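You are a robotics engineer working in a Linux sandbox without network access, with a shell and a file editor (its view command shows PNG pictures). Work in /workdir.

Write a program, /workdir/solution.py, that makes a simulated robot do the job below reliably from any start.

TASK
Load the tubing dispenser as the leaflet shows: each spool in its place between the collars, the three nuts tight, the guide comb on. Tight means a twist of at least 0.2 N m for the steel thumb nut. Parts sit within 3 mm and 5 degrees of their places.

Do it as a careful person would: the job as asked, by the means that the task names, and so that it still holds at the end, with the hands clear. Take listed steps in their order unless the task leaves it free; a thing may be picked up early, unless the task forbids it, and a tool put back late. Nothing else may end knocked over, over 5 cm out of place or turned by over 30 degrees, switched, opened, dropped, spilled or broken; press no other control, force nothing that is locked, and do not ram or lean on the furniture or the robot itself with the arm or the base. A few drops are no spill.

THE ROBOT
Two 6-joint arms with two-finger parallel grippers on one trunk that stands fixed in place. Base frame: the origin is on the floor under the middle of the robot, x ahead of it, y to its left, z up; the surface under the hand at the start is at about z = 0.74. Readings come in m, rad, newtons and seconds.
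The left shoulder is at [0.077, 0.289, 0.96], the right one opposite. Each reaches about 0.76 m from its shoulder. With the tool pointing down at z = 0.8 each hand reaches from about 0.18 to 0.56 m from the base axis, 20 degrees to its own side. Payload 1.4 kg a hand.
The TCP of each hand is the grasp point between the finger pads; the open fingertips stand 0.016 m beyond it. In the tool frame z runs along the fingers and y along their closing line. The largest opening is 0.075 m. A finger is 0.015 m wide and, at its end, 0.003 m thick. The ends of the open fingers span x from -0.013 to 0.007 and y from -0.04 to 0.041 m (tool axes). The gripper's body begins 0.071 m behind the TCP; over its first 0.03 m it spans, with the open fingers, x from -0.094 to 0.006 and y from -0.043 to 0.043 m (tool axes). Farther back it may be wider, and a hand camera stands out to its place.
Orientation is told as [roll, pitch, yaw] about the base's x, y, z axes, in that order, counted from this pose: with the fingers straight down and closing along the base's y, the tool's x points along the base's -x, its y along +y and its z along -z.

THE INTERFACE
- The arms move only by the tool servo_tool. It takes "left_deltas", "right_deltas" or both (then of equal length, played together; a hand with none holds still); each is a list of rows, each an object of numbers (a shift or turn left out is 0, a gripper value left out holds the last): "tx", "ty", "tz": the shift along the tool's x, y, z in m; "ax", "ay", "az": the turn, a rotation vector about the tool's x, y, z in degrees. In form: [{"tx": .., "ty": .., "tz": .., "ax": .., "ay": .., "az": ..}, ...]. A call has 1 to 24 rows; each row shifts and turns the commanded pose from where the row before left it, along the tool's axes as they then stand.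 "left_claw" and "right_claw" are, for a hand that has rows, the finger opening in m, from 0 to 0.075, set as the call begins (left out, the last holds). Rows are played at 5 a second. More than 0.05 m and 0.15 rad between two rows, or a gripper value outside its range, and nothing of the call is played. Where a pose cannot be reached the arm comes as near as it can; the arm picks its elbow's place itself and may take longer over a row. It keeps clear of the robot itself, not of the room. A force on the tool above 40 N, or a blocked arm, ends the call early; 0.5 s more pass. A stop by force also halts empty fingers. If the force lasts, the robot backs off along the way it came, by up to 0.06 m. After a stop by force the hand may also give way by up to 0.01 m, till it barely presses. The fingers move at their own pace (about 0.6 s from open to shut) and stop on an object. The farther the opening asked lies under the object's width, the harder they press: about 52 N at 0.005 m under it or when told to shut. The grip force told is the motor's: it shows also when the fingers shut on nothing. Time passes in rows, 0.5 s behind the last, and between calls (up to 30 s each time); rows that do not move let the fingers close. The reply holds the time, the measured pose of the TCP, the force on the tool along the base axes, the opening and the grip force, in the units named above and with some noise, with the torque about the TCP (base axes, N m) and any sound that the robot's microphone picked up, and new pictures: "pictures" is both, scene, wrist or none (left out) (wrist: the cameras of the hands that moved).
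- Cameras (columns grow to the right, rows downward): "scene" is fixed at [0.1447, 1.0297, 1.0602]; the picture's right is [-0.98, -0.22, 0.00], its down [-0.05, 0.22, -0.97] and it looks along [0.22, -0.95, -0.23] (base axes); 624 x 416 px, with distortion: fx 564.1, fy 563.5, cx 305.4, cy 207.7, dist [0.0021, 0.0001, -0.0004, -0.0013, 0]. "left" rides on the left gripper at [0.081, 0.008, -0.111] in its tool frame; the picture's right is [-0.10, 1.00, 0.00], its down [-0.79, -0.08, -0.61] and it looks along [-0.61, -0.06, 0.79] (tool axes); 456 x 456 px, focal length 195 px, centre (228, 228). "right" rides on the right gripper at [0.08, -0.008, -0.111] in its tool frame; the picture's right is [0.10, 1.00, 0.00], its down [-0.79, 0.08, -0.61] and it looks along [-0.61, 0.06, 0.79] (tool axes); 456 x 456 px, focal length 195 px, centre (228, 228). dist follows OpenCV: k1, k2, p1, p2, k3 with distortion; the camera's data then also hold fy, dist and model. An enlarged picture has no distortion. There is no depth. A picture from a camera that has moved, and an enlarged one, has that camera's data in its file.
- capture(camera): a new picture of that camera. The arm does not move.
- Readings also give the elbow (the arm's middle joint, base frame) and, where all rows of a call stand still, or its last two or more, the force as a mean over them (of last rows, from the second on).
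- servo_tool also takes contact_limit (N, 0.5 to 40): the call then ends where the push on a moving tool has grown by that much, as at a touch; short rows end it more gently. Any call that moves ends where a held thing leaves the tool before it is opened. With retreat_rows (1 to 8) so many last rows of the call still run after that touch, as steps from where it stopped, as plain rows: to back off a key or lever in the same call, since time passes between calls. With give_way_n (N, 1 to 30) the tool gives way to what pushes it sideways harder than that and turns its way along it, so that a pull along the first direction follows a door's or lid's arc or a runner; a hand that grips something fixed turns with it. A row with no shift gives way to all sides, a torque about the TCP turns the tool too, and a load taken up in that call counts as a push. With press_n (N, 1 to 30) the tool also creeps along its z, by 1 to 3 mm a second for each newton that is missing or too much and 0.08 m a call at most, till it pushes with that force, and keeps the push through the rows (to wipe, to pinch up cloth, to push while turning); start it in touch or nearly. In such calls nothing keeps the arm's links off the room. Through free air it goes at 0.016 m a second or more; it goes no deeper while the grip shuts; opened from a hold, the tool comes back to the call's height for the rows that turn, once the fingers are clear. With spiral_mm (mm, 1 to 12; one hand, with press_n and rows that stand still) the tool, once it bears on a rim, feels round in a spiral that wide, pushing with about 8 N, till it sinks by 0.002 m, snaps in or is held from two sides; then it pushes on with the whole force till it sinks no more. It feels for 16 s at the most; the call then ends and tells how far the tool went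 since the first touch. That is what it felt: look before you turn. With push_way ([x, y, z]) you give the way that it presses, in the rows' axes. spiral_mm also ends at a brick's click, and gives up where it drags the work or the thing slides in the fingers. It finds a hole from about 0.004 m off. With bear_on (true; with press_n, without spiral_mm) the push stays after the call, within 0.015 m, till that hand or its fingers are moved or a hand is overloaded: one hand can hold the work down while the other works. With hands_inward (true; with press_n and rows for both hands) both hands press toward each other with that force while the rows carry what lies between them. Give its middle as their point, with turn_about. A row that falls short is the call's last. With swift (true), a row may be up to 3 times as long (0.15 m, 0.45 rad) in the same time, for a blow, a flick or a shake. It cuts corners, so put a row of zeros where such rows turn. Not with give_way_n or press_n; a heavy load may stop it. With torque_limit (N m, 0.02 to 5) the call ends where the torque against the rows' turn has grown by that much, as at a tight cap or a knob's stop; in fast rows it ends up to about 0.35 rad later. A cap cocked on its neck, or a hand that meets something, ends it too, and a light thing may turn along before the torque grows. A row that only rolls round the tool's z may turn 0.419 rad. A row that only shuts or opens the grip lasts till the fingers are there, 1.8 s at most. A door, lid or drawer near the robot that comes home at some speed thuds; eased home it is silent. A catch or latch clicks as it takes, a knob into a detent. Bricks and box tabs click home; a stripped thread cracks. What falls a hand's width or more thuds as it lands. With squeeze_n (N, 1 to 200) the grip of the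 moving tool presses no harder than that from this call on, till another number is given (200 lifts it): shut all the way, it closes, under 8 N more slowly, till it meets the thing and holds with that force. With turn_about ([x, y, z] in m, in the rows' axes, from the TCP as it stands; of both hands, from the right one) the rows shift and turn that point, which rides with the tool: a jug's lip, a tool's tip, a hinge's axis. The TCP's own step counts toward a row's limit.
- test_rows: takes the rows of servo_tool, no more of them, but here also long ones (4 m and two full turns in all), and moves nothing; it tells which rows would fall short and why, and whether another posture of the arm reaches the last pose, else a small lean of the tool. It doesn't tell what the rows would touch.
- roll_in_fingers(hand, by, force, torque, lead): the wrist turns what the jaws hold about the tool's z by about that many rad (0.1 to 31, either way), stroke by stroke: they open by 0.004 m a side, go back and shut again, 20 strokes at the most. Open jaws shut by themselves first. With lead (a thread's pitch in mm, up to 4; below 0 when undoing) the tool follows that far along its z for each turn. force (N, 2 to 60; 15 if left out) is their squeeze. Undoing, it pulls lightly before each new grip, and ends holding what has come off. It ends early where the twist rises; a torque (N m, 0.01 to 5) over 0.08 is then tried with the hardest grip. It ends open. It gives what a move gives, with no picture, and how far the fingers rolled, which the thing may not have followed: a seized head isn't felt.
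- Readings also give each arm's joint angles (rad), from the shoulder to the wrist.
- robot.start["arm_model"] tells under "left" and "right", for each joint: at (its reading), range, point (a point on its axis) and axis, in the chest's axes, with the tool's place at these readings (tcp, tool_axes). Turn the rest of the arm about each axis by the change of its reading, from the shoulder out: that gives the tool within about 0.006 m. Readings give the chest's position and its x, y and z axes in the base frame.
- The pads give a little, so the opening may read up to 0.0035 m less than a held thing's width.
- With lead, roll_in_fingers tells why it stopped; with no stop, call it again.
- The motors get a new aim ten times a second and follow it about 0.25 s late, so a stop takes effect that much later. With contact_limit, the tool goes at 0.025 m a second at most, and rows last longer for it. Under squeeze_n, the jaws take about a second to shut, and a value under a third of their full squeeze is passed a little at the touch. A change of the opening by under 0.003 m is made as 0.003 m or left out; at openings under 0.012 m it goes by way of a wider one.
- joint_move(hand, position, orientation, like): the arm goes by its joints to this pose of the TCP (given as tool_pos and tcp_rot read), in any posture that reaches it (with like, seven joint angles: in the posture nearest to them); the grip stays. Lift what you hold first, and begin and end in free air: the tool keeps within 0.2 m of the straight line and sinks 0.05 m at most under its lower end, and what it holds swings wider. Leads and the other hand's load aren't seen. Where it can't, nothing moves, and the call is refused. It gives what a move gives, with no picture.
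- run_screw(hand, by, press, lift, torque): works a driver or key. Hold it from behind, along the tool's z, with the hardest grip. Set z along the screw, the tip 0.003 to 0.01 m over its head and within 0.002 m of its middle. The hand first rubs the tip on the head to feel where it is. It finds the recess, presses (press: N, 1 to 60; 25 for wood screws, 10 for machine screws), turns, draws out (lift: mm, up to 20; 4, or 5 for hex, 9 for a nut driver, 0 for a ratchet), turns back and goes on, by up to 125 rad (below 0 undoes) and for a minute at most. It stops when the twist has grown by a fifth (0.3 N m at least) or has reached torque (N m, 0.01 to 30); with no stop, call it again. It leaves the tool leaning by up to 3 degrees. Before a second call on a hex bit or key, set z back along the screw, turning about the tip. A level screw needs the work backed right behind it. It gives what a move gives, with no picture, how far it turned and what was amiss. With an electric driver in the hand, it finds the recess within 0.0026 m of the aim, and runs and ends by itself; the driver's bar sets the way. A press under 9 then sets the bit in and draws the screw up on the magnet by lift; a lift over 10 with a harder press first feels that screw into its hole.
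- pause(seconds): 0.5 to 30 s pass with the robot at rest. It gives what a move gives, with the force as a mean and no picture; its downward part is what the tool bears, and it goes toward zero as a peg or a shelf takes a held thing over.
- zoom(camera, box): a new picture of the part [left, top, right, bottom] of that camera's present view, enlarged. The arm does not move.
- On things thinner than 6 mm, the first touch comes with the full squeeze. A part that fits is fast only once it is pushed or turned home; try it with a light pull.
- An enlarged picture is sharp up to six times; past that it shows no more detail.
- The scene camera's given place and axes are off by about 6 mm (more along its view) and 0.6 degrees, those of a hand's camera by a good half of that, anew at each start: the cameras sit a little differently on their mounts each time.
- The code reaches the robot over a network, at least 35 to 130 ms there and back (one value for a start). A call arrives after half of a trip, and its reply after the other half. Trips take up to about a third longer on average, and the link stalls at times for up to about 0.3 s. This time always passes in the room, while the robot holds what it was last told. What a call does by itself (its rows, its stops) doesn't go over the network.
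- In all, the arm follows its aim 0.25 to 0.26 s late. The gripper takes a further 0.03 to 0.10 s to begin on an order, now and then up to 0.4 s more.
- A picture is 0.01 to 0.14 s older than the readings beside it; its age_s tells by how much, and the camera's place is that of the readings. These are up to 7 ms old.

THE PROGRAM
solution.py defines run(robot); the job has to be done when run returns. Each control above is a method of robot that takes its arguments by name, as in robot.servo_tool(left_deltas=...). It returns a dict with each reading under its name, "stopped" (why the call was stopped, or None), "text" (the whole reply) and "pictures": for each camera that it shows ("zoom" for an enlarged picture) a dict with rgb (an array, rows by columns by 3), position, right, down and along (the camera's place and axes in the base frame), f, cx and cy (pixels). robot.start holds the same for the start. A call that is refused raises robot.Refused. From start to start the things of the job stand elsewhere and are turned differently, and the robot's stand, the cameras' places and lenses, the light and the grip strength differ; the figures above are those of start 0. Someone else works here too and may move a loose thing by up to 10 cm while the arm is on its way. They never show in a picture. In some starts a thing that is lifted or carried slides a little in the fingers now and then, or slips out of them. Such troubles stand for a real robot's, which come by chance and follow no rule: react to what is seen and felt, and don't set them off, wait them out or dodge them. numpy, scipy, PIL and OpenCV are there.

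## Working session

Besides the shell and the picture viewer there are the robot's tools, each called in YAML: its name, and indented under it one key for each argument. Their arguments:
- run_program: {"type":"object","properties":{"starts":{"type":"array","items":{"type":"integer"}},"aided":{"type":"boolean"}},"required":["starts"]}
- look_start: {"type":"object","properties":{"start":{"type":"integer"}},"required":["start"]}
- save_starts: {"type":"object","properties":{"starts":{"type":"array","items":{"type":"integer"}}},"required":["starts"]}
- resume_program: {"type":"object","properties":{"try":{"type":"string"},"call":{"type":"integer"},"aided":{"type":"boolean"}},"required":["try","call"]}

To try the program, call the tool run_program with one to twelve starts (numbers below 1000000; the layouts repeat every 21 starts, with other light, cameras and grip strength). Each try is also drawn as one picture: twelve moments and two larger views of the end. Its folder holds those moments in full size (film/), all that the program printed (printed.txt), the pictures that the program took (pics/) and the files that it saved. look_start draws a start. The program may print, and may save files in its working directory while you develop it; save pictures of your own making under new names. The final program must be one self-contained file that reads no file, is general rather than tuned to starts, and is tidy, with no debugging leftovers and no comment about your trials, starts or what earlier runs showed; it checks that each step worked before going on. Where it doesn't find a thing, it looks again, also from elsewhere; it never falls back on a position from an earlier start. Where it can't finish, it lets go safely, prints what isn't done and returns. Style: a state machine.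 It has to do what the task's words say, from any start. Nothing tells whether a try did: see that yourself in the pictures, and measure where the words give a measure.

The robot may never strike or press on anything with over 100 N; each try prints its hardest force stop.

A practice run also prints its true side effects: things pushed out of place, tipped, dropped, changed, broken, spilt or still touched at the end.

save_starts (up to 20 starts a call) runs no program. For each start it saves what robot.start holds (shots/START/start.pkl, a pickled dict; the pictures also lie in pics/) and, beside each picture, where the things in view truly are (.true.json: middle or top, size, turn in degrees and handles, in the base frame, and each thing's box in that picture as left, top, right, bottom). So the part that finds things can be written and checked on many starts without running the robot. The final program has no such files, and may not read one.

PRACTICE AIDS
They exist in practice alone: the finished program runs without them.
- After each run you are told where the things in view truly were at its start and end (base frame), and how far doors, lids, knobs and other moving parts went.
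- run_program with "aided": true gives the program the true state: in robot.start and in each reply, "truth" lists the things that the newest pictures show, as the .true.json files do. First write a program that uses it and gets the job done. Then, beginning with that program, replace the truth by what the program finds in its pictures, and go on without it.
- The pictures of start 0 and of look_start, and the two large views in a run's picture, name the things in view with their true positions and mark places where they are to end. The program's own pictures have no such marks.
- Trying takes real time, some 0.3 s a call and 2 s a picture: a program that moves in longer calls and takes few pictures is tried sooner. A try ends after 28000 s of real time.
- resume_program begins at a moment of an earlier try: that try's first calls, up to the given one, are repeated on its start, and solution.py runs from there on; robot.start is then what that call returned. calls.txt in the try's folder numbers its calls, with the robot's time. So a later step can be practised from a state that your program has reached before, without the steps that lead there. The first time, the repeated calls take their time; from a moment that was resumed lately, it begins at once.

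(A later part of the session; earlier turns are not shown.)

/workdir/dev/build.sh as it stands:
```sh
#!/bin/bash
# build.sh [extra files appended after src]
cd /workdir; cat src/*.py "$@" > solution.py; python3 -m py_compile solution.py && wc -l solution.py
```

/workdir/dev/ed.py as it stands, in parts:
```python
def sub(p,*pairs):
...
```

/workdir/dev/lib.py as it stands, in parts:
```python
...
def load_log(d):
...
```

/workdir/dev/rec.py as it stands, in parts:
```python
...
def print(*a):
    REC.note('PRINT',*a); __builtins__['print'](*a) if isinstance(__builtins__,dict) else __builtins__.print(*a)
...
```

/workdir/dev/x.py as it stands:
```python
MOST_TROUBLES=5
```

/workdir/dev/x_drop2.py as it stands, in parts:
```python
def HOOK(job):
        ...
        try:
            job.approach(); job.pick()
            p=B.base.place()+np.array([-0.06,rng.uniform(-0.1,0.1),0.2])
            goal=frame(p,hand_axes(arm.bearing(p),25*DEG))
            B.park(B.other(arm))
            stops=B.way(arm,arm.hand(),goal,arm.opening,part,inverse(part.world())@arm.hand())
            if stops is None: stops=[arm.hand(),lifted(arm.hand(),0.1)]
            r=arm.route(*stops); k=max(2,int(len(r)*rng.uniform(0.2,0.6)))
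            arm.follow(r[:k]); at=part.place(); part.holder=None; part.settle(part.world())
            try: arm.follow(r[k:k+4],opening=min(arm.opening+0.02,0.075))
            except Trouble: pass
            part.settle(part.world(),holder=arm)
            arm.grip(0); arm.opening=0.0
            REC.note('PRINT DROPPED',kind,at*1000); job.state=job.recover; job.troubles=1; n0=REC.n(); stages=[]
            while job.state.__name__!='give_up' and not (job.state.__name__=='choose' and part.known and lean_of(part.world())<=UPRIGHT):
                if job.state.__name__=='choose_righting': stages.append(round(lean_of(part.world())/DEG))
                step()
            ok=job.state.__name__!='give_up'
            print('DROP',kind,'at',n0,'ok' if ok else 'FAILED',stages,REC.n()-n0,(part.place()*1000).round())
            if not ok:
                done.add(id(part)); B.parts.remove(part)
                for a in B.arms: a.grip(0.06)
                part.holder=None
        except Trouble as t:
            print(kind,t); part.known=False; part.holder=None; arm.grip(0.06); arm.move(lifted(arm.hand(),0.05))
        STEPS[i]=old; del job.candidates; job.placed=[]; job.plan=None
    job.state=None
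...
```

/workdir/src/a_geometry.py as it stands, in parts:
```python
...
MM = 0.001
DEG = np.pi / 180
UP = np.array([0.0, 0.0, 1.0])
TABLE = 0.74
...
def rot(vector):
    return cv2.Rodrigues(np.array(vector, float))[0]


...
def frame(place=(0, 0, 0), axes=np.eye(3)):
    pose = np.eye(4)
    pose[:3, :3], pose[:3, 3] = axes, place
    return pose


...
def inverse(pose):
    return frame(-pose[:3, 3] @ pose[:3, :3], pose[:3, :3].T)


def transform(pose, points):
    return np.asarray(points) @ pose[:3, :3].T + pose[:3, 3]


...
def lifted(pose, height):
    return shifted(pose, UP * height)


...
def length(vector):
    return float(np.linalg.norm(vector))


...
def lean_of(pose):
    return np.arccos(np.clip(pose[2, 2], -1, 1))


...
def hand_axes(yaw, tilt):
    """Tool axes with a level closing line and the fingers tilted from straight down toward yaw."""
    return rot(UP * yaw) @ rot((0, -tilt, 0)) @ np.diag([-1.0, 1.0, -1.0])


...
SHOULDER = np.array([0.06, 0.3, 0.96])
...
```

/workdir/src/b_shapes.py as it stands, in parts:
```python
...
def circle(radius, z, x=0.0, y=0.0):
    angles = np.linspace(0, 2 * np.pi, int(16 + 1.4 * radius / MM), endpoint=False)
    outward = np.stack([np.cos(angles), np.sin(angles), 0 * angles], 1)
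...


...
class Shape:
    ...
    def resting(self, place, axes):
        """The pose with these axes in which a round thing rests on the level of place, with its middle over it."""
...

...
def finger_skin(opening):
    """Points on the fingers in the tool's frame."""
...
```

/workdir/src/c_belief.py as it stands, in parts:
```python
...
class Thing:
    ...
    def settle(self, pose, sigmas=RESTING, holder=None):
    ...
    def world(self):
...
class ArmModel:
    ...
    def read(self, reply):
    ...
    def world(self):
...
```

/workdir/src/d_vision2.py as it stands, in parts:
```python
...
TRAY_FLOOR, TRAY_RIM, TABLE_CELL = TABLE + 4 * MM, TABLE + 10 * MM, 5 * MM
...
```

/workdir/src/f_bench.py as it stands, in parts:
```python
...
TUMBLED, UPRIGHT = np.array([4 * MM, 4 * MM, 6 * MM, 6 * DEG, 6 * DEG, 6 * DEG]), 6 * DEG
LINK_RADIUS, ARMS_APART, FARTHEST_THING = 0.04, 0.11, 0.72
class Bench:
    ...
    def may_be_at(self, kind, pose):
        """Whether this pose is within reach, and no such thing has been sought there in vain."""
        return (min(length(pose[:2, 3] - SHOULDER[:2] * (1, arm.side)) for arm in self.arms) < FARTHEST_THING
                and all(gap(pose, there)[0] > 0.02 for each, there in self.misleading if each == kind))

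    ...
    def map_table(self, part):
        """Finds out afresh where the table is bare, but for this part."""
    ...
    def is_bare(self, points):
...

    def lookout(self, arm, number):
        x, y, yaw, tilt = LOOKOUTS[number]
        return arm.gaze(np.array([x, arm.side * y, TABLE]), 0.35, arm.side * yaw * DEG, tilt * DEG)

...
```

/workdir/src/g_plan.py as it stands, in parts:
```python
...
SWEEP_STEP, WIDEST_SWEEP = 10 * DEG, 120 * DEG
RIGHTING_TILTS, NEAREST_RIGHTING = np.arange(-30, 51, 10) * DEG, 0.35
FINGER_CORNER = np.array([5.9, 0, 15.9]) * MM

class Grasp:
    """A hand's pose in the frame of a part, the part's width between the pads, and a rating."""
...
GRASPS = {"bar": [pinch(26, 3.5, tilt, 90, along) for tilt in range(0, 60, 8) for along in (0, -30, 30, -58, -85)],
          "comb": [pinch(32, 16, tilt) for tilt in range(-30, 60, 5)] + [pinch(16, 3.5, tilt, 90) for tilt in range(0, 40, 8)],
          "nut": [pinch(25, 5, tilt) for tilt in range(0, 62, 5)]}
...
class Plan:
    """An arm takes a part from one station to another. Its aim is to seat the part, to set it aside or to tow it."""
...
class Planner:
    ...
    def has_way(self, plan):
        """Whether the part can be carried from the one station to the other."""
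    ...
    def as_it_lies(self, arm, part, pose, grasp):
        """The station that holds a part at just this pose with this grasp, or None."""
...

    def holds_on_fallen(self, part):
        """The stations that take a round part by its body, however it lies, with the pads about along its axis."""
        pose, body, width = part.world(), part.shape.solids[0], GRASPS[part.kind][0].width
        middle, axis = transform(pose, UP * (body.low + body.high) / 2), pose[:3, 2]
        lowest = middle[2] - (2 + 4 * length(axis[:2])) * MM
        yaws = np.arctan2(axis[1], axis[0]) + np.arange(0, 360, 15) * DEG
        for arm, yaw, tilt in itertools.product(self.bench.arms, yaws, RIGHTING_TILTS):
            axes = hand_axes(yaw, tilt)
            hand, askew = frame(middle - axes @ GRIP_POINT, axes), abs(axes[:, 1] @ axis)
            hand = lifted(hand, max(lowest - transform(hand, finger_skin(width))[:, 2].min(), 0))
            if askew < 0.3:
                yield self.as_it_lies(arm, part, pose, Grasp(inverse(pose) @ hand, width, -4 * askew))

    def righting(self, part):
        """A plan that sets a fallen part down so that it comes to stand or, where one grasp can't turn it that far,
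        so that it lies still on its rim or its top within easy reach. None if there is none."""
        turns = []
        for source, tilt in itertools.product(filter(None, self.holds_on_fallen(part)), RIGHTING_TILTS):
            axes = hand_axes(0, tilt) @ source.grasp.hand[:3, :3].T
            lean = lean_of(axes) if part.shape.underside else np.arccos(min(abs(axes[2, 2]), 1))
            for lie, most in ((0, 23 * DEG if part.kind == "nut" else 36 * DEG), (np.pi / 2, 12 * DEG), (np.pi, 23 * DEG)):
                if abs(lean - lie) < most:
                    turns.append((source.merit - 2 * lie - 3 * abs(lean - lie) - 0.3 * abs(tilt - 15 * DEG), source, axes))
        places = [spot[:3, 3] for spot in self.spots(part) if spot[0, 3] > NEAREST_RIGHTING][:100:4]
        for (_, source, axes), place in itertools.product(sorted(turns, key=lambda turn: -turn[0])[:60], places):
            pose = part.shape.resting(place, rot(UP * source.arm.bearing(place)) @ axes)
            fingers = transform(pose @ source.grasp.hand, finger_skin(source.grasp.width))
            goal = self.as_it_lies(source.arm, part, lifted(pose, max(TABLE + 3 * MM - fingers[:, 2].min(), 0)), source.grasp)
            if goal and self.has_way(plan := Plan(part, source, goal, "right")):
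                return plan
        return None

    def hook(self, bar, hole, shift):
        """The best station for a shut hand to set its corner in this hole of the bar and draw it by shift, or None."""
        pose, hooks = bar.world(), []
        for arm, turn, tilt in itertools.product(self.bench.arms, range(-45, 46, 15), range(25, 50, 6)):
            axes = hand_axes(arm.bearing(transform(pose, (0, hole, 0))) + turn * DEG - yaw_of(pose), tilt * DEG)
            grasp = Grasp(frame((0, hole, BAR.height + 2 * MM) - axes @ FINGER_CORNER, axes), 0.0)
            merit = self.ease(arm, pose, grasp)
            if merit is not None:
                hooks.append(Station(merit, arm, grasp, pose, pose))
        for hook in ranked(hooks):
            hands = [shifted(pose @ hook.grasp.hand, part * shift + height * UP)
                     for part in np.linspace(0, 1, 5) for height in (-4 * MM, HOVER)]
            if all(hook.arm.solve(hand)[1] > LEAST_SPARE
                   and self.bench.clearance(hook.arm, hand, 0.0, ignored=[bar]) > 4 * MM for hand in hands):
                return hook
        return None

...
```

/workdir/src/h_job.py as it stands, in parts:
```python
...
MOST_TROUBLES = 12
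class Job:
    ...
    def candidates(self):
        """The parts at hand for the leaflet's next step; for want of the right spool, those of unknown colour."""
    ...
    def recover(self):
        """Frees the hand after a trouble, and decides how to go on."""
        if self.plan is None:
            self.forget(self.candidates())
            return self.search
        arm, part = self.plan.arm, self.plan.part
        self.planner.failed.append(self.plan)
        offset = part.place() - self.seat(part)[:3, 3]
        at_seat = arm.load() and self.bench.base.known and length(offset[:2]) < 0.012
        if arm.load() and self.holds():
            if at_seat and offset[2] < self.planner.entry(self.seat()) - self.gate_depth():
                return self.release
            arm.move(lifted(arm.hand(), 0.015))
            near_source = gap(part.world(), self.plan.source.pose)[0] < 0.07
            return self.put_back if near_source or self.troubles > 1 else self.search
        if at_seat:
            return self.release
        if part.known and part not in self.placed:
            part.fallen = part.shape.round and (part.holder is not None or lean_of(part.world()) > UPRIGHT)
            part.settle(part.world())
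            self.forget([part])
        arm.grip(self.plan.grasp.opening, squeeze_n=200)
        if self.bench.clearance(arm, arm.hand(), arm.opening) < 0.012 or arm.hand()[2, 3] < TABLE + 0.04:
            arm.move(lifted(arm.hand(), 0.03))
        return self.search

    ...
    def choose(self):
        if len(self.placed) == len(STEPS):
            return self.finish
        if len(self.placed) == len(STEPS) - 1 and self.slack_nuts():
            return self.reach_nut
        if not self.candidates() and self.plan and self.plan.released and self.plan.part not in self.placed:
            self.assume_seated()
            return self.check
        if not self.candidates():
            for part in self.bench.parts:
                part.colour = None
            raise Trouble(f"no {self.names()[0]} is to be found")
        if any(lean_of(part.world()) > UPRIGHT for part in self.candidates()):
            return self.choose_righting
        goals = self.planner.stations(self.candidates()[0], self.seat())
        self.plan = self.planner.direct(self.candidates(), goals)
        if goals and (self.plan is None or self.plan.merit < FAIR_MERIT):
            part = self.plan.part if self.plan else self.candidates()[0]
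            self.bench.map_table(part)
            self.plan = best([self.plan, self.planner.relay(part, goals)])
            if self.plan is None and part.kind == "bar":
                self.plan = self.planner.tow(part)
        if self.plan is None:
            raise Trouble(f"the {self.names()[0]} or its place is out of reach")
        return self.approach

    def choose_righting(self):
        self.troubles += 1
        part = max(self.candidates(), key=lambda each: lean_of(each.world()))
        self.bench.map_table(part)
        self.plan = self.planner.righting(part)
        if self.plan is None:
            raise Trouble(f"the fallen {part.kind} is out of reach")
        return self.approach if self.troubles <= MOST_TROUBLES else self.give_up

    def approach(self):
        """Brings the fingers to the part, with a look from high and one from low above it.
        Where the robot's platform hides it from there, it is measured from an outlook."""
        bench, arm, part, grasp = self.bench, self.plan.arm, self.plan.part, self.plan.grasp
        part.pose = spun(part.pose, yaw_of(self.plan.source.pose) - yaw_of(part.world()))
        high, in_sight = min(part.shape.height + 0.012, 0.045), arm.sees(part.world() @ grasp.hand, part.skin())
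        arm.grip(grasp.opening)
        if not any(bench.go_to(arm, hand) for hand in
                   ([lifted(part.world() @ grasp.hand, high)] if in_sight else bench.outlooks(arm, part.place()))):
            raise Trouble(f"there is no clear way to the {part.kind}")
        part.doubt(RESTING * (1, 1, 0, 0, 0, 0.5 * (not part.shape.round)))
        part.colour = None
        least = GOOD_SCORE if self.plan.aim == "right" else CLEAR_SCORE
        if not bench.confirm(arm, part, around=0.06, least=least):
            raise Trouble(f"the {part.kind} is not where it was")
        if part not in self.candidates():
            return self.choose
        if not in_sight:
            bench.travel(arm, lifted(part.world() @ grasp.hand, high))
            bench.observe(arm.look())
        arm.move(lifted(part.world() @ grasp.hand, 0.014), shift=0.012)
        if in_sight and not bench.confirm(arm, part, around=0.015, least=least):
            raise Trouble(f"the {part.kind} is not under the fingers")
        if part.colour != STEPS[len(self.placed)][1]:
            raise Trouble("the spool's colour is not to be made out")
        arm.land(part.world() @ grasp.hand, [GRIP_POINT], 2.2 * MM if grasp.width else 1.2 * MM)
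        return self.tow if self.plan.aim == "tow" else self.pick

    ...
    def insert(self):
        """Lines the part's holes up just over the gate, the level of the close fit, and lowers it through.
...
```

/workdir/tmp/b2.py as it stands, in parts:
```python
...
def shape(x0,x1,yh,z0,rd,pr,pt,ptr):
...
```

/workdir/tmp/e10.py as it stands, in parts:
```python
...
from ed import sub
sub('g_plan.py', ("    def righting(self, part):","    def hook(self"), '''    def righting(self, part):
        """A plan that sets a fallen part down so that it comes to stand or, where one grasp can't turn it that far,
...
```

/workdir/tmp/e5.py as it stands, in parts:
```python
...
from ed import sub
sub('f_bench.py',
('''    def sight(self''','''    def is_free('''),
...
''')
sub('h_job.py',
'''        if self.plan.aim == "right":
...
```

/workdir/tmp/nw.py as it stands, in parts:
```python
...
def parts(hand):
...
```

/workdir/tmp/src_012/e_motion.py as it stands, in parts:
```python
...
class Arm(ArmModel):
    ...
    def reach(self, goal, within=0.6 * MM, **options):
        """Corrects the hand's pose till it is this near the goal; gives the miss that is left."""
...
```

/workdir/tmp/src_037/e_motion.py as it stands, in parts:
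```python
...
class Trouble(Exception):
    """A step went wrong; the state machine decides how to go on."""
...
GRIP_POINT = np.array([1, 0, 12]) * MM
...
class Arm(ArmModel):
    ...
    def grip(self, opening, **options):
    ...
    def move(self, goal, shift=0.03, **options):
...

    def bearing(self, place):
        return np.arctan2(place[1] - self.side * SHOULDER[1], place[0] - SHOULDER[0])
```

```bash
cd /workdir; cat dev/sh.sh dev/ov.py; cat tmp/z3.py; ls runs/041_start1 | head -20
```

```text
#!/bin/bash
awk -v a=$2 -v b=$3 '{n=substr($1,2)+0; if(n>=a&&n<=b)print}' /workdir/runs/$1/notes.txt | sed -E 's/[a-z ]+ 0\.00\/0//g' | grep -v "   way\|   slid 1" | cut -c1-${4:-150}
# ov.py RUN call call ... : overlays of fits -> tmp/a.png
import sys; sys.path.insert(0,'/workdir/dev')
from lib import *
d='/workdir/runs/'+sys.argv[1]; log,_=load_log(d); base,fits=pickle.load(open(d+'/fits.pkl','rb'))
args=sys.argv[2:]; plain='-p' in args; args=[a for a in args if a!='-p']
calls=[c for a in args for c in (range(int(a.split('-')[0]),int(a.split('-')[1])+1) if '-' in a else [int(a)])]
ims=[]
for c in calls:
    r=log[c-base][2]
    if not isinstance(r,dict): continue
    for k,p in r.get('pictures',{}).items():
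        im=cv2.resize(with_rgb(p)['rgb'],(456,456)).copy(); F=[f for f in fits if f[0]==c]
        if F and not plain:
            for (u,v),h in zip(F[-1][1].astype(float),F[-1][2]): cv2.circle(im,(int(u+.5),int(v+.5)),1,(0,255,0) if h else (255,0,255),-1)
        cv2.putText(im,str(c),(4,16),0,0.55,(255,255,0),2); ims.append(im)
save('/workdir/tmp/a.png',ims,min(4,len(ims)))
import sys; sys.path.insert(0,'/workdir/dev')
from lib import *
run=sys.argv[1]; log,notes=load_log('/workdir/runs/'+run)
np.set_printoptions(precision=1,suppress=True,linewidth=220)
N={n[0]:n for n in notes}
for c in range(int(sys.argv[2]),int(sys.argv[3])+1):
    n,kw,r=log[c]
    if n!='servo_tool': print(c,n); continue
    side='right' if 'right_deltas' in kw else 'left'
    print(c,len(kw[side+'_deltas']),'t %.1f'%r['clock'],np.array(r[side+'_tool_pos'])*1000,r[side+'_force'],r['stopped'], '|', [l for l in r['text'].split('\n') if not l.startswith(('left','right','clock','chest'))][:2])
    if c in N:
        _,nm,q,got,aim,pull,travel,*_=N[c]; print('     q',q/DEG,'miss',(got-q)*1000,'lead',(aim-got)*1000,'pull',pull,'travel',travel*1000)
calls.txt
chk.pkl
film
film.png
fits.pkl
log.pkl
notes.txt
pics
printed.txt
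solution.py
```

View /workdir/runs/041_start1/film.png

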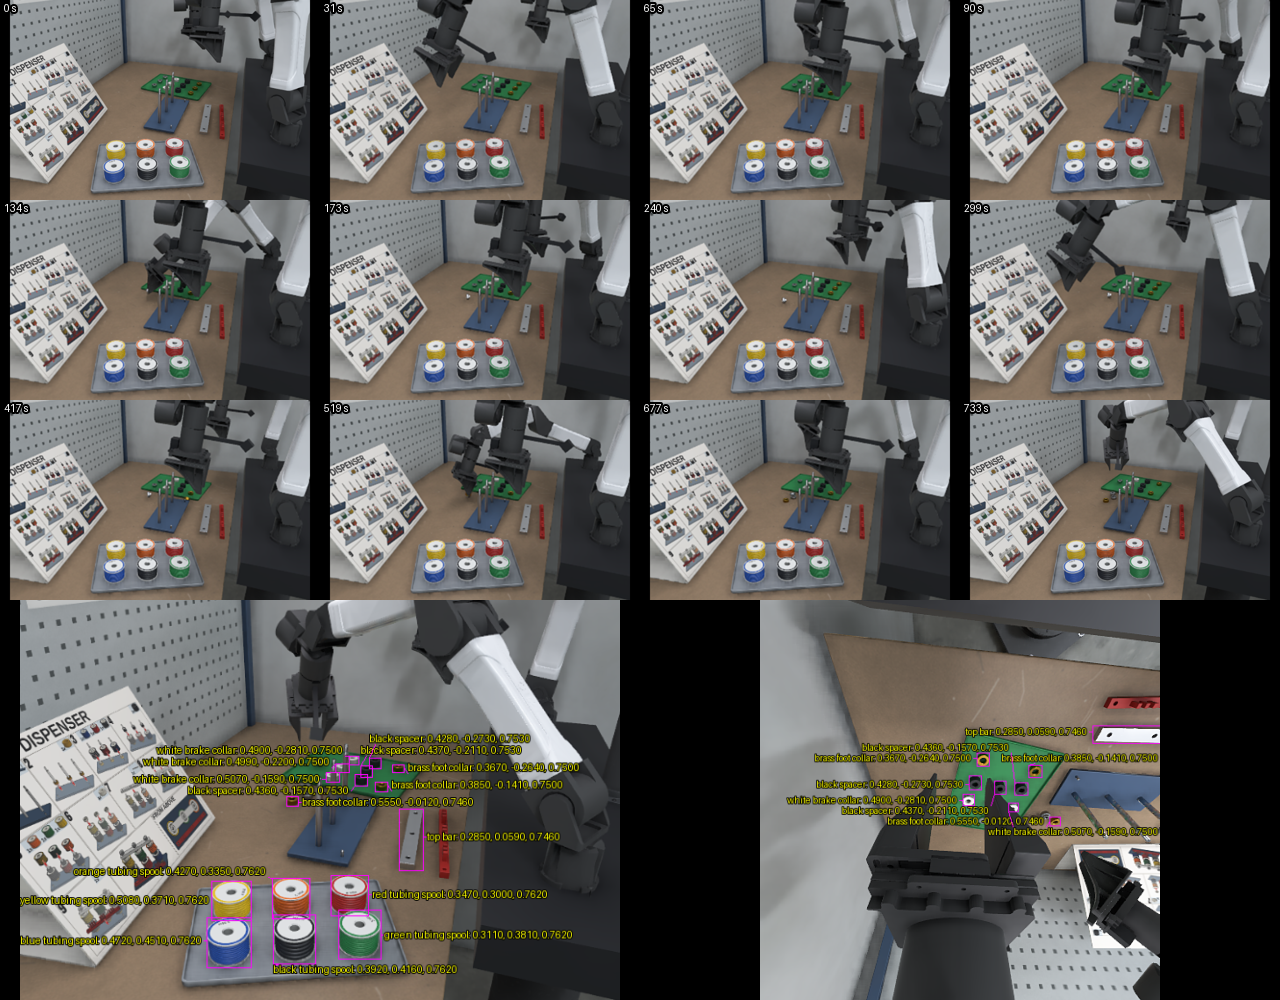

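```bash
cd /workdir; dev/sh.sh 041_start1 305 318; dev/sh.sh 041_start1 438 450;  dev/sh.sh 041_start1 492 511; python3 dev/ov.py 041_start1 309-318 441-446 495-502
```

```text
[305]    fit base 1.00/3 | 
[307]    fit base 0.83/482 | 
[307] == approach brass collar left tilt 10 ->40 merit 1.02 right [39.4 -5.4 74.9] [53.9 22. ] lean 42 -> 12
[311]    fit brass collar 0.64/135 | 
[311]    confirm brass collar [64.5]
[313]    fit brass collar 0.73/140 | 
[313]    confirm brass collar [72.7]
[314]    land [-0.2  0.8] high [0.3]
[314] == pick
[316] STOPPED stopped in row 5 (left hand): the held thing left the tool; the commanded pose is now the measured one
[316] PRINT Step 1: the left arm was stopped in row 5 (left hand): the held thing left the tool; the commanded pose is now the measured one.
[316] == recover
[317] == search
[439]    fit base 0.86/482 | 
[439] == approach nut right tilt 30 ->50 merit 0.78 right [54.3 -4.1 75.5] [57.4 11.5] lean 178 -> 102
[443]    fit nut 0.56/127 | 
[443]    fit nut 0.57/127 | 
[443]    confirm nut [55.9 53.7]
[445]    fit nut 0.62/126 | 
[445]    confirm nut [61.8]
[446]    land [-8.1 -6. ] high [16.1]
[446] PRINT Step 17: the right hand does not get to its goal.
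[446] == recover
[448] == search
[450]    fit base 0.86/222 | 
[493]    fit base 0.85/486 | 
[493] == approach nut left tilt 40 ->50 merit 1.09 right [55.3 -5.7 74.1] [53.9 22. ] lean 19 -> 9
[496]    fit nut 0.82/63 | 
[496]    confirm nut [82.1]
[498]    fit nut 0.88/63 | 
[498]    confirm nut [87.9]
[499]    land [ 0.8 -0.5] high [-2.3]
[499] == pick
[501] == carry
[501] == set_aside
[502] STOPPED stopped in row 5 (left hand): the held thing left the tool; the commanded pose is now the measured one
[502] PRINT Step 17: the left arm was stopped in row 5 (left hand): the held thing left the tool; the commanded pose is now the measured one.
[502] == recover
[503] == search
[505]    fit base 0.74/138 | 
[506] | 
[506]    fit nut 0.06/4 | 
[506]    fit nut 0.13/5 | 
[506] | 
[506]    lie 0.00 [ 550.  -135.   747.5] [  0.   0. 100.]
[507]    fit nut 0.23/6 | 
[507] | 
[507] | 
[507] | 
[507]    lie 0.00 [ 527.5 -105.   747.5] [  0.  -0. 100.]
[508]    fit nut 0.88/61 | 
[508]    fit nut 0.66/61 | 
[508]    fit nut 0.85/61 | 
[508]    fit nut 0.65/61 | 
[508]    lie 0.75 [556.9 -67.5 745.6] [ -1.    0.1 100. ]
[510]    fit base 0.81/225 | 
[511]    fit nut 0.92/61 | 
[511]    fit nut 0.66/61 | 
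[511]    fit nut 0.95/61 | 
[511]    fit nut 0.42/133 | 
[511]    lie 0.79 [554.7 -65.8 748. ] [  1.6   0.  100. ]
[511] PRINT DROP nut at 377 ok [177, 19] 134 [555. -66. 741.]
```

```bash
cd /workdir; cat > tmp/t10.py <<'EOF'
import sys; sys.path.insert(0,'/workdir/dev')
from lib import *
for run in sys.argv[1:]:
    log,notes=load_log('/workdir/runs/'+run); last={}
    print(run)
    for c,(n,kw,r) in enumerate(log):
        if not isinstance(r,dict): continue
        tr=r.get('truth') or []
        if c==0: print([t['name'] for t in tr], tr[0])
        names=[t['name'] for t in tr]
        for t in tr:
            if 'tray' in t['name']:
                p=np.array(t.get('middle') or t.get('top'))
                if t['name'] in last and np.linalg.norm(p-last[t['name']][0])>0.003: print('  ',last[t['name']][1],c,t['name'],last[t['name']][0],p)
                last[t['name']]=(p,c)
EOF
python3 tmp/t10.py 041_start4 | cut -c1-700; cat dev/lib.py | head -40
```

```text
041_start4
['brass foot collar', 'brass foot collar', 'brass foot collar', 'black tubing spool', 'red tubing spool', 'blue tubing spool', 'black spacer', 'black spacer', 'black spacer', 'yellow tubing spool', 'green tubing spool', 'orange tubing spool', 'white brake collar', 'white brake collar', 'white brake collar', 'top bar'] {'name': 'brass foot collar', 'centre': [0.359, -0.244, 0.75], 'size': [0.026, 0.026, 0.012], 'yaw': -90.0, 'tilt': 0, 'foot_top_z': [0.744, 0.756]}
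import glob, sys, pickle, time
import numpy as np, cv2
np.set_printoptions(precision=2,suppress=True,linewidth=220)
for _f in sorted(glob.glob('/workdir/src/*.py')): exec(compile(open(_f).read(),_f,'exec'),globals())
def draw(view,k=2):
    im=cv2.resize(view.rgb,None,fx=k,fy=k,interpolation=cv2.INTER_CUBIC)
    if hasattr(view,'last'):
        e,h=view.last
        for (u,v),w in zip(e.pixels,h): cv2.circle(im,(int((u+.5)*k),int((v+.5)*k)),1,(0,255,0) if w>0.4 else (255,0,0),-1)
    return im
def save(name,ims,cols=2):
    ims=list(ims)
    while len(ims)%cols: ims.append(np.zeros_like(ims[0]))
    cv2.imwrite(name,np.vstack([np.hstack(ims[i:i+cols]) for i in range(0,len(ims),cols)])[...,::-1])
def kind_of(name):
    for k,v in (('brass','brass collar'),('spacer','spacer'),('white','white collar'),('spool','spool'),('nut','nut'),('bar','bar'),('comb','comb')):
        if k in name: return v
from PIL import Image
import os
def load_log(d):
    log,notes=pickle.load(open(d+'/log.pkl','rb'))
    fs=sorted(glob.glob(d+'/pics/*.png'),key=lambda f:int(os.path.basename(f).split('_')[0]))
    for i,(n,kw,r) in enumerate(log):
        if isinstance(r,dict):
            for k,p in r.get('pictures',{}).items():
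                f=next((f for f in fs if f.endswith('_'+k+'.png')),None); p['file']=f
                if f: fs.remove(f)
    return log,notes
def with_rgb(p):
    p=dict(p); p['rgb']=np.array(Image.open(p['file']).convert('RGB')); return p
import io, zlib
class _U(pickle.Unpickler):
    def persistent_load(s,p): return None if p=='robot' else SHAPES[p[6:]] if p.startswith('shape:') else globals()[p[6:]]
def load_chk(d,call=None):
    C=pickle.load(open(d+'/chk.pkl','rb')); k=max(C) if call is None else max(c for c in C if c<=call)
    return _U(io.BytesIO(zlib.decompress(C[k][2]))).load()
Thing.fallen=False; Shape.underside=[]
```

```bash
cd /workdir; cat > tmp/t10.py <<'EOF'
import sys; sys.path.insert(0,'/workdir/dev')
from lib import *
for run in sys.argv[1:]:
    log,notes=load_log('/workdir/runs/'+run); last=None
    print(run)
    for c,(n,kw,r) in enumerate(log):
        if not isinstance(r,dict): continue
        tr=[t for t in r.get('truth') or [] if 'collar' in t['name'] or 'spacer' in t['name']]
        if len(tr)<9: continue
        P=np.array([t['centre'] for t in tr])
        if last is not None:
            d=np.linalg.norm(P-last[0],axis=1)
            if (d>0.003).sum()>4: print('  ',last[1],c,(d*1000).round())
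        last=(P,c)
EOF
python3 tmp/t10.py 041_start{1,3,4,5,6,8,9,10} | cut -c1-700
```

```text
041_start1
041_start3
041_start4
   273 274 [27. 36. 43.  0. 49. 46. 20. 26. 51.]
   274 275 [21. 17. 15.  0. 15. 11. 19. 15. 10.]
   275 276 [18. 14. 12.  0. 12.  7. 16. 11.  6.]
041_start5
041_start6
   161 162 [15. 15. 15. 14. 14. 14. 13. 13. 15.]
041_start8
   293 294 [ 6.  7.  8.  5.  4.  9.  8.  9. 10.]
   294 295 [21. 17. 16. 20. 22. 13. 16. 14. 11.]
   295 296 [43. 42. 40. 43. 47. 39. 40. 39. 37.]
   383 384 [5. 5. 4. 5. 0. 4. 4. 4. 4.]
   384 385 [4. 4. 4. 4. 0. 4. 4. 4. 5.]
041_start9
   280 281 [0. 4. 4. 0. 6. 6. 5. 8. 9.]
   281 282 [ 0. 12.  5. 22. 12.  5. 17. 11.  5.]
   282 283 [  0.  37.  30. 191.  34.  21.  42.  30.  18.]
   285 286 [ 0. 10.  9.  8. 13. 10. 16. 14. 12.]
041_start10
```

```bash
cd /workdir; dev/sh.sh 041_start4 266 277; echo; dev/sh.sh 041_start6 151 163; echo; dev/sh.sh 041_start8 284 297;  dev/sh.sh 041_start8 374 387; echo;  dev/sh.sh 041_start9 273 287
```

```text
[266]    fit base 0.84/216 | 
[267]    fit spacer 0.85/141 | 
[267]    fit spacer 0.86/140 | 
[267]    fit spacer 0.32/119 | 
[267]    fit spacer 0.33/137 | 
[267]    lie 0.79 [434.5 178.6 749.2] [ -0.4   0.1 100. ]
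[267] PRINT DROP spacer at 207 ok [90] 60 [435. 179. 740.]
[270]    fit nut 0.93/61 | nut 0.00/1
[270]    confirm nut [93.4]
[272]    fit nut 0.93/61 | 
[272]    confirm nut [92.6]
[273]    land [1.  0.6] high [0.3]
[275] PRINT nut the nut is not in the hand as it was

[152]    fit base 0.82/625 | spool 0.31/209 spool 0.42/299 nut 0.41/97
[152] == approach nut right tilt 20 ->20 merit 1.09 right [53.2 -6.6 76. ] [ 36. -10.] lean 178 -> 178
[156]    fit nut 0.63/125 | base 0.39/33
[156]    confirm nut [63.2]
[158]    fit nut 0.60/123 | 
[158]    confirm nut [60.1]
[159]    land [-0.8 -0.2] high [3.2]
[161]    land [-2.2 -0.2] high [0.2]
[161] == pick
[162] PRINT Step 17: the fingers did not get the nut.
[162] == recover

[284]    fit base 0.99/17 | 
[286]    fit base 0.75/438 | spool 0.41/275
[286] == approach spacer right tilt 50 ->20 merit 0.66 right [ 41.6 -20.4  75.2] [ 40.3 -15.9] lean 91 -> 21
[290]    fit spacer 0.52/125 | 
[290]    fit spacer 0.51/125 | 
[290]    confirm spacer [51.7 47.9]
[292]    fit spacer 0.68/122 | 
[292]    confirm spacer [68.1]
[293]    land [ 0.5 -1.1] high [0.4]
[293] == pick
[295] == carry
[295] == set_aside
[374]    fit base 1.00/16 | 
[376]    fit base 0.78/440 | spool 0.39/275
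[376] == approach nut right tilt 10 ->10 merit 1.17 right [ 43.2 -17.1  75.7] [ 36. -10.] lean 177 -> 177
[380]    fit nut 0.56/132 | 
[380]    fit nut 0.55/132 | 
[380]    confirm nut [56.2 52.5]
[382]    fit nut 0.63/132 | 
[382]    confirm nut [62.9]
[383]    land [ 0.1 -1.5] high [0.4]
[383] == pick
[384] PRINT Step 17: the fingers did not get the nut.
[384] == recover
[386] == search

[273]    fit base 0.83/524 | brass 0.41/93 spool 0.39/299
[273] == approach spacer right tilt 50 ->20 merit 0.96 right [54.8 -7.4 75.2] [ 35.8 -10.2] lean 91 -> 161
[277]    fit spacer 0.69/125 | 
[277]    confirm spacer [68.5]
[279]    fit spacer 0.75/124 | 
[279]    confirm spacer [74.5]
[280]    land [0.5 0.9] high [-0.2]
[280] == pick
[282] == carry
[282] == set_aside
[287] == search
```

```bash
cd /workdir; python3 dev/ov.py 041_start4 270 272 && cp tmp/a.png tmp/a1.png; python3 dev/ov.py 041_start6 156 158 && cp tmp/a.png tmp/a2.png; python3 dev/ov.py 041_start8 290 292 380 382 && cp tmp/a.png tmp/a3.png; python3 dev/ov.py 041_start9 277 279 && cp tmp/a.png tmp/a4.png; python3 dev/ov.py 041_start1 311 313; python3 - <<'EOF'
import cv2,numpy as np
I=[cv2.imread('/workdir/tmp/a%s.png'%i) for i in (1,2,3,4,'')]
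cv2.imwrite('/workdir/tmp/b.png',cv2.resize(np.vstack([np.hstack(I[:2]),I[2],np.hstack(I[3:])]),None,fx=0.8,fy=0.8,interpolation=cv2.INTER_AREA))
EOF
```

```text
(no output)
```

View /workdir/tmp/b.png

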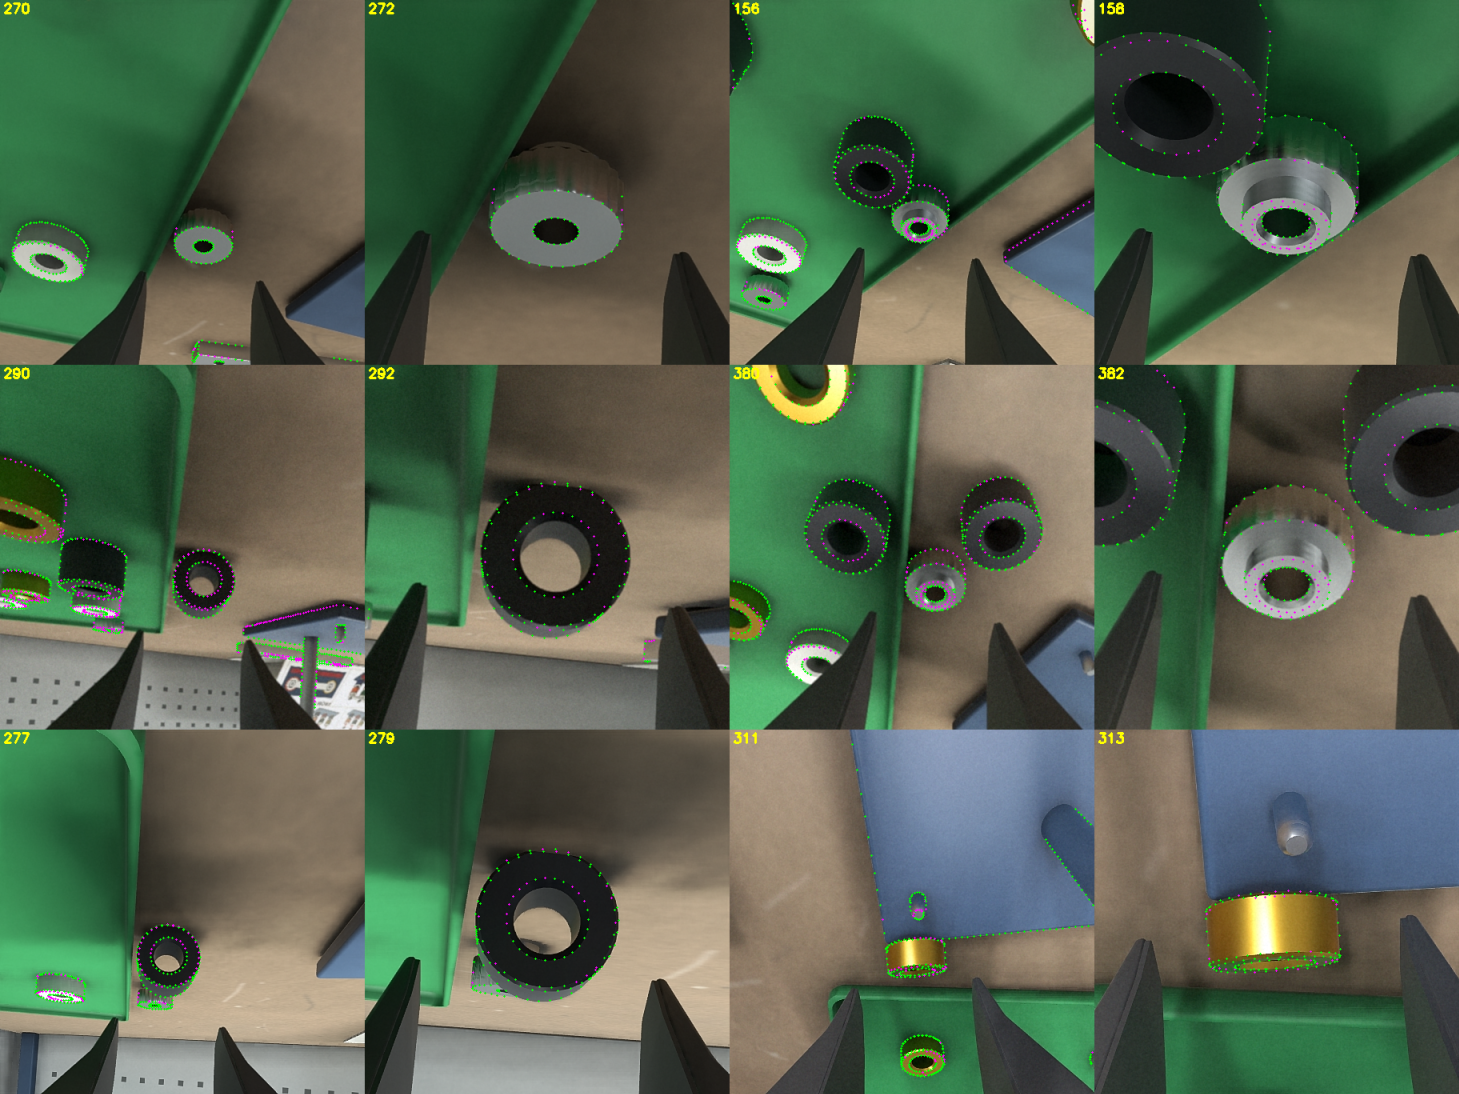

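```bash
cd /workdir; grep -E "lie " runs/041_start5/notes.txt | awk '{n=substr($1,2)+0; if(n>357&&n<440)print}' | cut -c1-90 | sort -k3 -r | head -14; echo; grep -E "lie " runs/041_start3/notes.txt | awk '{n=substr($1,2)+0; if(n>313&&n<400)print}' | cut -c1-90 | sort -k3 -r | head -8; echo; grep -E "lie " runs/041_start6/notes.txt | awk '{n=substr($1,2)+0; if(n>301&&n<400)print}' | cut -c1-90 | sort -k3 -r | head -8; echo;  grep -E "lie " runs/041_start4/notes.txt | awk '{n=substr($1,2)+0; if(n>289&&n<626&&$3>0.3)print}' | cut -c1-90; grep "== " runs/041_start4/notes.txt | tail -22 | cut -c1-60; python3 - <<'EOF'
import sys; sys.path.insert(0,'/workdir/dev')
from lib import *
for run,nm in (('041_start5','green'),('041_start3','blue'),('041_start6','red')):
    log,_=load_log('/workdir/runs/'+run)
    for c in (360,380,400): print(run,c,[(t['centre'],t['tilt']) for r in [next(l[2] for l in log[c:] if isinstance(l[2],dict) and any(nm in t['name'] for t in l[2].get('truth',[])))] for t in r['truth'] if nm in t['name']])
EOF
```

```text
[400]    lie 0.34 [447.3 271.4 779.2] [ 2.   9.8 99.5]
[429]    lie 0.26 [760.7 221.9 773.8] [31.5 -5.8 94.7]
[383]    lie 0.24 [749.7 220.9 782.2] [24.3  0.3 97. ]
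[388]    lie 0.22 [743.2 315.4 782.2] [24.7 -0.5 96.9]
[387]    lie 0.21 [773.2 216.3 764.2] [24.2 -0.1 97. ]
[435]    lie 0.17 [483.7 390.7 768.8] [44.5 20.9 87.1]
[430]    lie 0.16 [744.1 315.5 782.2] [24.3 -0.1 97. ]
[362]    lie 0.14 [190.2 -68.6 808.8] [-70.7 -23.   66.9]
[382]    lie 0.12 [ 531.  -111.7  758. ] [  0.1   0.1 100. ]
[424]    lie 0.12 [ 381.2 -203.   787. ] [  5.8 -46.5  88.3]
[433]    lie 0.11 [429.4 125.5 769. ] [-35.   31.1  88.3]
[405]    lie 0.11 [ 537.3 -249.4  786. ] [-83.5 -55.   -0. ]
[372]    lie 0.11 [ 521.2 -264.8  769. ] [26.6 38.6 88.3]
[403]    lie 0.10 [ 538.8 -169.5  768. ] [100.    0.1  -0.2]

[388]    lie 0.72 [376.  385.1 765.5] [ 3.5 14.7 98.9]
[374]    lie 0.26 [470.4 340.8 802. ] [-33.   44.9  83.1]
[384]    lie 0.20 [645.2 439.5 782.2] [ 15.3 -19.   97. ]
[336]    lie 0.17 [642.5 295.5 769. ] [-16.6  43.9  88.3]
[342]    lie 0.16 [647.1 436.7 769.1] [-45.2 -11.1  88.5]
[364]    lie 0.16 [ 426.6 -268.3  787. ] [41.9 22.2 88.1]
[354]    lie 0.15 [454.2  52.  769. ] [-16.6  43.9  88.3]
[343]    lie 0.14 [642.8 271.1 786. ] [ 59.8 -80.2  -0.2]

[376]    lie 0.75 [404.1 358.  766.9] [ 3.8 18.2 98.3]
[362]    lie 0.45 [410.9 368.3 753.9] [ 3.3 11.7 99.3]
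[330]    lie 0.34 [694.  266.5 767.5] [49.9 -5.3 86.5]
[370]    lie 0.29 [695.  266.7 766.6] [51.1 -6.6 85.7]
[372]    lie 0.29 [685.7 361.4 778.5] [42.7  0.3 90.4]
[326]    lie 0.26 [694.  266.1 769. ] [46.9 -0.1 88.3]
[332]    lie 0.19 [679.9 359.2 782.2] [24.2 -0.1 97. ]
[371]    lie 0.18 [660.  153.7 800.2] [15.3 18.9 97. ]

[293]    lie 0.40 [ 528.3 -272.4  742.7] [ 2.2 -2.8 99.9]
[295]    lie 0.75 [ 361.7 -329.2  750.1] [  0.8  -1.1 100. ]
[304]    lie 0.41 [ 585.1 -272.6  743.7] [ -0.2  -0.  100. ]
[315]    lie 0.42 [ 584.6 -267.5  744.3] [  0.8  -0.9 100. ]
[316]    lie 0.39 [ 523.1 -265.5  744. ] [  1.6  -1.8 100. ]
[318]    lie 0.86 [ 520.2 -266.7  748.8] [ -1.4  -1.1 100. ]
[319]    lie 0.86 [ 581.4 -268.   747.6] [ -3.1  -0.8 100. ]
[323]    lie 0.38 [ 404.2 -138.1  782.3] [-51.6 -85.6   1.6]
[326]    lie 0.71 [ 417.6 -157.5  755.9] [-53.8 -84.3  -0. ]
[330]    lie 0.34 [ 395.7 -162.3  773.4] [-24.8  -4.8 -96.8]
[346]    lie 0.40 [685.6 106.3 777.9] [-82.7 -13.5  54.6]
[347]    lie 0.36 [668.6 198.9 781.7] [-17.9  29.7  93.8]
[350]    lie 0.37 [719.2 271.  745.8] [ 8.3  0.5 99.7]
[357]    lie 0.81 [ 412.5 -331.1  751.2] [  1.7  -0.1 100. ]
[358]    lie 0.42 [ 419.6 -366.6  777.6] [  0.2  -0.1 100. ]
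[359]    lie 0.38 [ 406.1 -159.4  780.5] [56.8 82.2  4. ]
[362]    lie 0.55 [ 416.2 -159.6  755.6] [54.7 83.7 -0.6]
[363]    lie 0.76 [ 580.1 -273.   746.6] [-3.2  4.1 99.9]
[364]    lie 0.39 [ 408.1 -328.6  760. ] [  -0.5    0.2 -100. ]
[371]    lie 0.37 [ 587.3 -274.   742.9] [  1.9  -1.3 100. ]
[374]    lie 0.67 [ 580.5 -270.9  748.4] [ -1.5  -0.1 100. ]
[387]    lie 0.78 [ 414.3 -331.8  749. ] [  0.1  -0.2 100. ]
[454]    lie 0.81 [360.2 180.9 755. ] [53.4 84.6  0.9]
[459]    lie 0.80 [358.9 180.3 755.1] [-53.1 -84.7  -0.4]
[530]    lie 0.70 [361.9 181.5 745. ] [ -0.3   0.4 100. ]
[533]    lie 0.38 [350.5 186.9 784.7] [ 44.2 -23.6 -86.5]
[538]    lie 0.73 [362.5 181.4 745.5] [ -0.6   0.3 100. ]
[545]    lie 0.34 [353.6 180.  764.6] [ -5.4  -6.9 -99.6]
[555]    lie 0.31 [676.2 115.5 782. ] [ 50.4  31.5 -80.4]
[591]    lie 0.34 [ 551.6 -150.3  760.7] [ 0.6 11.  99.4]
[225] == choose_righting
[243] == approach spacer right tilt 30 ->50 merit -0.36 righ
[251] == pick
[253] == carry
[253] == set_aside
[259] == search
[289] == recover
[290] == search
[420] == choose
[420] == choose_righting
[437] == approach white collar right tilt 30 ->30 merit 1.01
[444] == pick
[446] == carry
[446] == set_aside
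[451] == search
[495] == choose
[495] == choose_righting
[512] == approach white collar left tilt 20 ->50 merit 0.92 
[520] == pick
[522] == carry
[522] == set_aside
[527] == search
041_start5 360 [([0.449, 0.397, 0.772], 90)]
041_start5 380 [([0.449, 0.397, 0.772], 90)]
041_start5 400 [([0.449, 0.397, 0.772], 90)]
041_start3 360 [([0.373, 0.389, 0.766], 8)]
041_start3 380 [([0.373, 0.389, 0.766], 8)]
041_start3 400 [([0.373, 0.389, 0.766], 8)]
041_start6 360 [([0.413, 0.361, 0.767], 10)]
041_start6 380 [([0.413, 0.361, 0.767], 10)]
041_start6 400 [([0.413, 0.361, 0.767], 10)]
```

```bash
cd /workdir; cat > tmp/e11.py <<'EOF'
import sys; sys.path.insert(0,'/workdir/dev')
from ed import sub
sub('g_plan.py', ("    def holds_on_fallen(self, part):","    def hook(self"), '''    def holds_on_fallen(self, part):
        """The stations that take a round part by its body, however it lies, with the pads about along its axis.
        Where a tray's rim may run between the fingers, they stay over it if they can."""
        pose, body, width = part.world(), part.shape.solids[0], GRASPS[part.kind][0].width
        middle, axis = transform(pose, UP * (body.low + body.high) / 2), pose[:3, 2]
        yaws = np.arctan2(axis[1], axis[0]) + np.arange(0, 360, 15) * DEG
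        for arm, yaw, tilt in itertools.product(self.bench.arms, yaws, RIGHTING_TILTS):
            axes, lowest = hand_axes(yaw, tilt), middle[2] - (2 + 4 * length(axis[:2])) * MM
            hand, askew = frame(middle - axes @ GRIP_POINT, axes), abs(axes[:, 1] @ axis)
            astride = lowest < TRAY_RIM and self.bench.at_rim(middle + np.outer((-1, 1), axes[:, 1]) * (width / 2 + 0.012))
            if astride and middle[2] > TRAY_RIM + 2 * MM:
                lowest, astride = TRAY_RIM + MM, False
            hand = lifted(hand, max(lowest - transform(hand, finger_skin(width))[:, 2].min(), 0))
            if askew < 0.3:
                yield self.as_it_lies(arm, part, pose, Grasp(inverse(pose) @ hand, width, -4 * askew - 4 * astride))

    def righting(self, part):
        """A plan that sets a fallen part down so that it comes to stand or, where one grasp can't turn it that far,
        so that it lies still on its rim or its top within easy reach. None if there is none."""
        turns, spots = [], [spot[:3, 3] for spot in self.spots(part) if spot[0, 3] > NEAREST_RIGHTING]
        for source, tilt in itertools.product(filter(None, self.holds_on_fallen(part)), RIGHTING_TILTS):
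            axes = hand_axes(0, tilt) @ source.grasp.hand[:3, :3].T
            lean = lean_of(axes) if part.shape.underside else np.arccos(min(abs(axes[2, 2]), 1))
            for lie, most in ((0, 23 * DEG if part.kind == "nut" else 36 * DEG), (np.pi / 2, 12 * DEG), (np.pi, 23 * DEG)):
                if abs(lean - lie) < most:
                    turns.append((source.merit - 2 * lie - 3 * abs(lean - lie) - 0.3 * abs(tilt - 15 * DEG), source, axes, lie))
        for _, source, axes, lie in sorted(turns, key=lambda turn: -turn[0])[:80]:
            arm, grasp = source.arm, source.grasp
            places = [place for place in spots if not lie or arm.reach(place) < EASY_REACH]
            for place in sorted(places, key=lambda place: length(place[:2] - (0.38, 0.15 * arm.side)))[:75:3]:
                pose = part.shape.resting(place, rot(UP * arm.bearing(place)) @ axes)
                pose = lifted(pose, max(TABLE + 3 * MM - transform(pose @ grasp.hand, finger_skin(grasp.width))[:, 2].min(), 0))
                goal = self.as_it_lies(arm, part, pose, grasp)
                if goal and self.has_way(plan := Plan(part, source, goal, "right")):
                    return plan
        return None

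''', "RIGHTING_TILTS, NEAREST_RIGHTING = np.arange(-30, 51, 10) * DEG, 0.35\n", "RIGHTING_TILTS, NEAREST_RIGHTING, EASY_REACH = np.arange(-30, 51, 10) * DEG, 0.27, 0.42\n")
sub('e_motion.py', "    def bearing(self, place):\n", '''    def reach(self, place):
        return length(place[:2] - SHOULDER[:2] * (1, self.side))

    def bearing(self, place):
''')
sub('f_bench.py', "(min(length(pose[:2, 3] - SHOULDER[:2] * (1, arm.side)) for arm in self.arms) < FARTHEST_THING", "(min(arm.reach(pose[:3, 3]) for arm in self.arms) < FARTHEST_THING",
"    def lookout(self, arm, number):", '''    def at_rim(self, points):
        """Whether some of these points are on the bare table and some are not, as on both sides of a tray's rim."""
        return len({self.is_bare(point[None]) for point in points}) > 1

    def lookout(self, arm, number):''')
sub('h_job.py', "        if any(lean_of(part.world()) > UPRIGHT for part in self.candidates()):\n", "        if any(part.fallen for part in self.candidates()):\n",
("    def choose_righting(self):","    def approach(self):"), '''    def choose_righting(self):
        """A fallen part is first set upright, and away from a tray's rim, which the fingers would grip with it."""
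        part = next(part for part in self.candidates() if part.fallen)
        upright = lean_of(part.world()) < UPRIGHT
        moved = self.plan is not None and self.plan.part is part and self.plan.aim == "right"
        self.plan = None
        if not (upright and moved):
            self.bench.map_table(part)
            if not upright or self.bench.at_rim(part.place() + circle(part.shape.reach + 0.012, 0)[:, :3]):
                self.plan = self.planner.righting(part)
        if self.plan is None and upright:
            part.fallen = False
            return self.choose
        if self.plan is None:
            raise Trouble(f"the fallen {part.kind} is out of reach")
        self.troubles += 1
        return self.approach if self.troubles <= MOST_TROUBLES else self.give_up

''', "            part.fallen = part.shape.round and (part.holder is not None or lean_of(part.world()) > UPRIGHT)\n",
"            part.fallen = part.shape.round and (part.fallen or part.holder is not None)\n")
EOF
python3 tmp/e11.py
python3 - <<'EOF'
p='/workdir/dev/x_drop2.py'; s=open(p).read()
s=s.replace("part.holder=None; part.settle(part.world())\n","part.settle(part.world())\n")
s=s.replace("part.known and lean_of(part.world())<=UPRIGHT):","part.known and not part.fallen):")
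s=s.replace("if job.state.__name__=='choose_righting': stages","if job.state.__name__=='approach': stages")
s=s.replace("done.add(id(part)); B.parts.remove(part)","done.add(id(part)); part.fallen=False\n                if not part.known: B.parts.remove(part)")
s=s.replace("print(kind,t); part.known=False; part.holder=None; arm.grip(0.06); arm.move(lifted(arm.hand(),0.05))","print(kind,t); part.settle(part.world()); arm.grip(0.06); arm.move(lifted(arm.hand(),0.05)); done.add(id(part))")
open(p,'w').write(s)
EOF
grep -n "fallen" src/*.py | cut -c1-170
```

```text
src/c_belief.py:43:        self.pose, self.holder, self.known, self.fallen = np.eye(4), None, False, False
src/f_bench.py:92:            thing = next((thing for thing in self.missing() if thing.kind == kind and not thing.fallen), None)
src/f_bench.py:113:    def seek_fallen(self, view, thing, sightings):
src/g_plan.py:185:    def holds_on_fallen(self, part):
src/g_plan.py:202:        """A plan that sets a fallen part down so that it comes to stand or, where one grasp can't turn it that far,
src/g_plan.py:205:        for source, tilt in itertools.product(filter(None, self.holds_on_fallen(part)), RIGHTING_TILTS):
src/h_job.py:61:        What is not found as a standing thing is next sought as a fallen one, and the other way round."""
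src/h_job.py:73:                    if part.fallen:
src/h_job.py:74:                        bench.seek_fallen(view, part, sightings[part])
src/h_job.py:76:            part.fallen = part.shape.round and not part.fallen
src/h_job.py:100:            part.fallen = part.shape.round and (part.fallen or part.holder is not None)
src/h_job.py:131:        if any(part.fallen for part in self.candidates()):
src/h_job.py:146:        """A fallen part is first set upright, and away from a tray's rim, which the fingers would grip with it."""
src/h_job.py:147:        part = next(part for part in self.candidates() if part.fallen)
src/h_job.py:156:            part.fallen = False
src/h_job.py:159:            raise Trouble(f"the fallen {part.kind} is out of reach")
src/h_job.py:281:            part.known, part.fallen = False, True
```

```bash
cd /workdir; dev/build.sh dev/rec.py dev/x.py dev/x_drop2.py
```

```text
2273 solution.py
```

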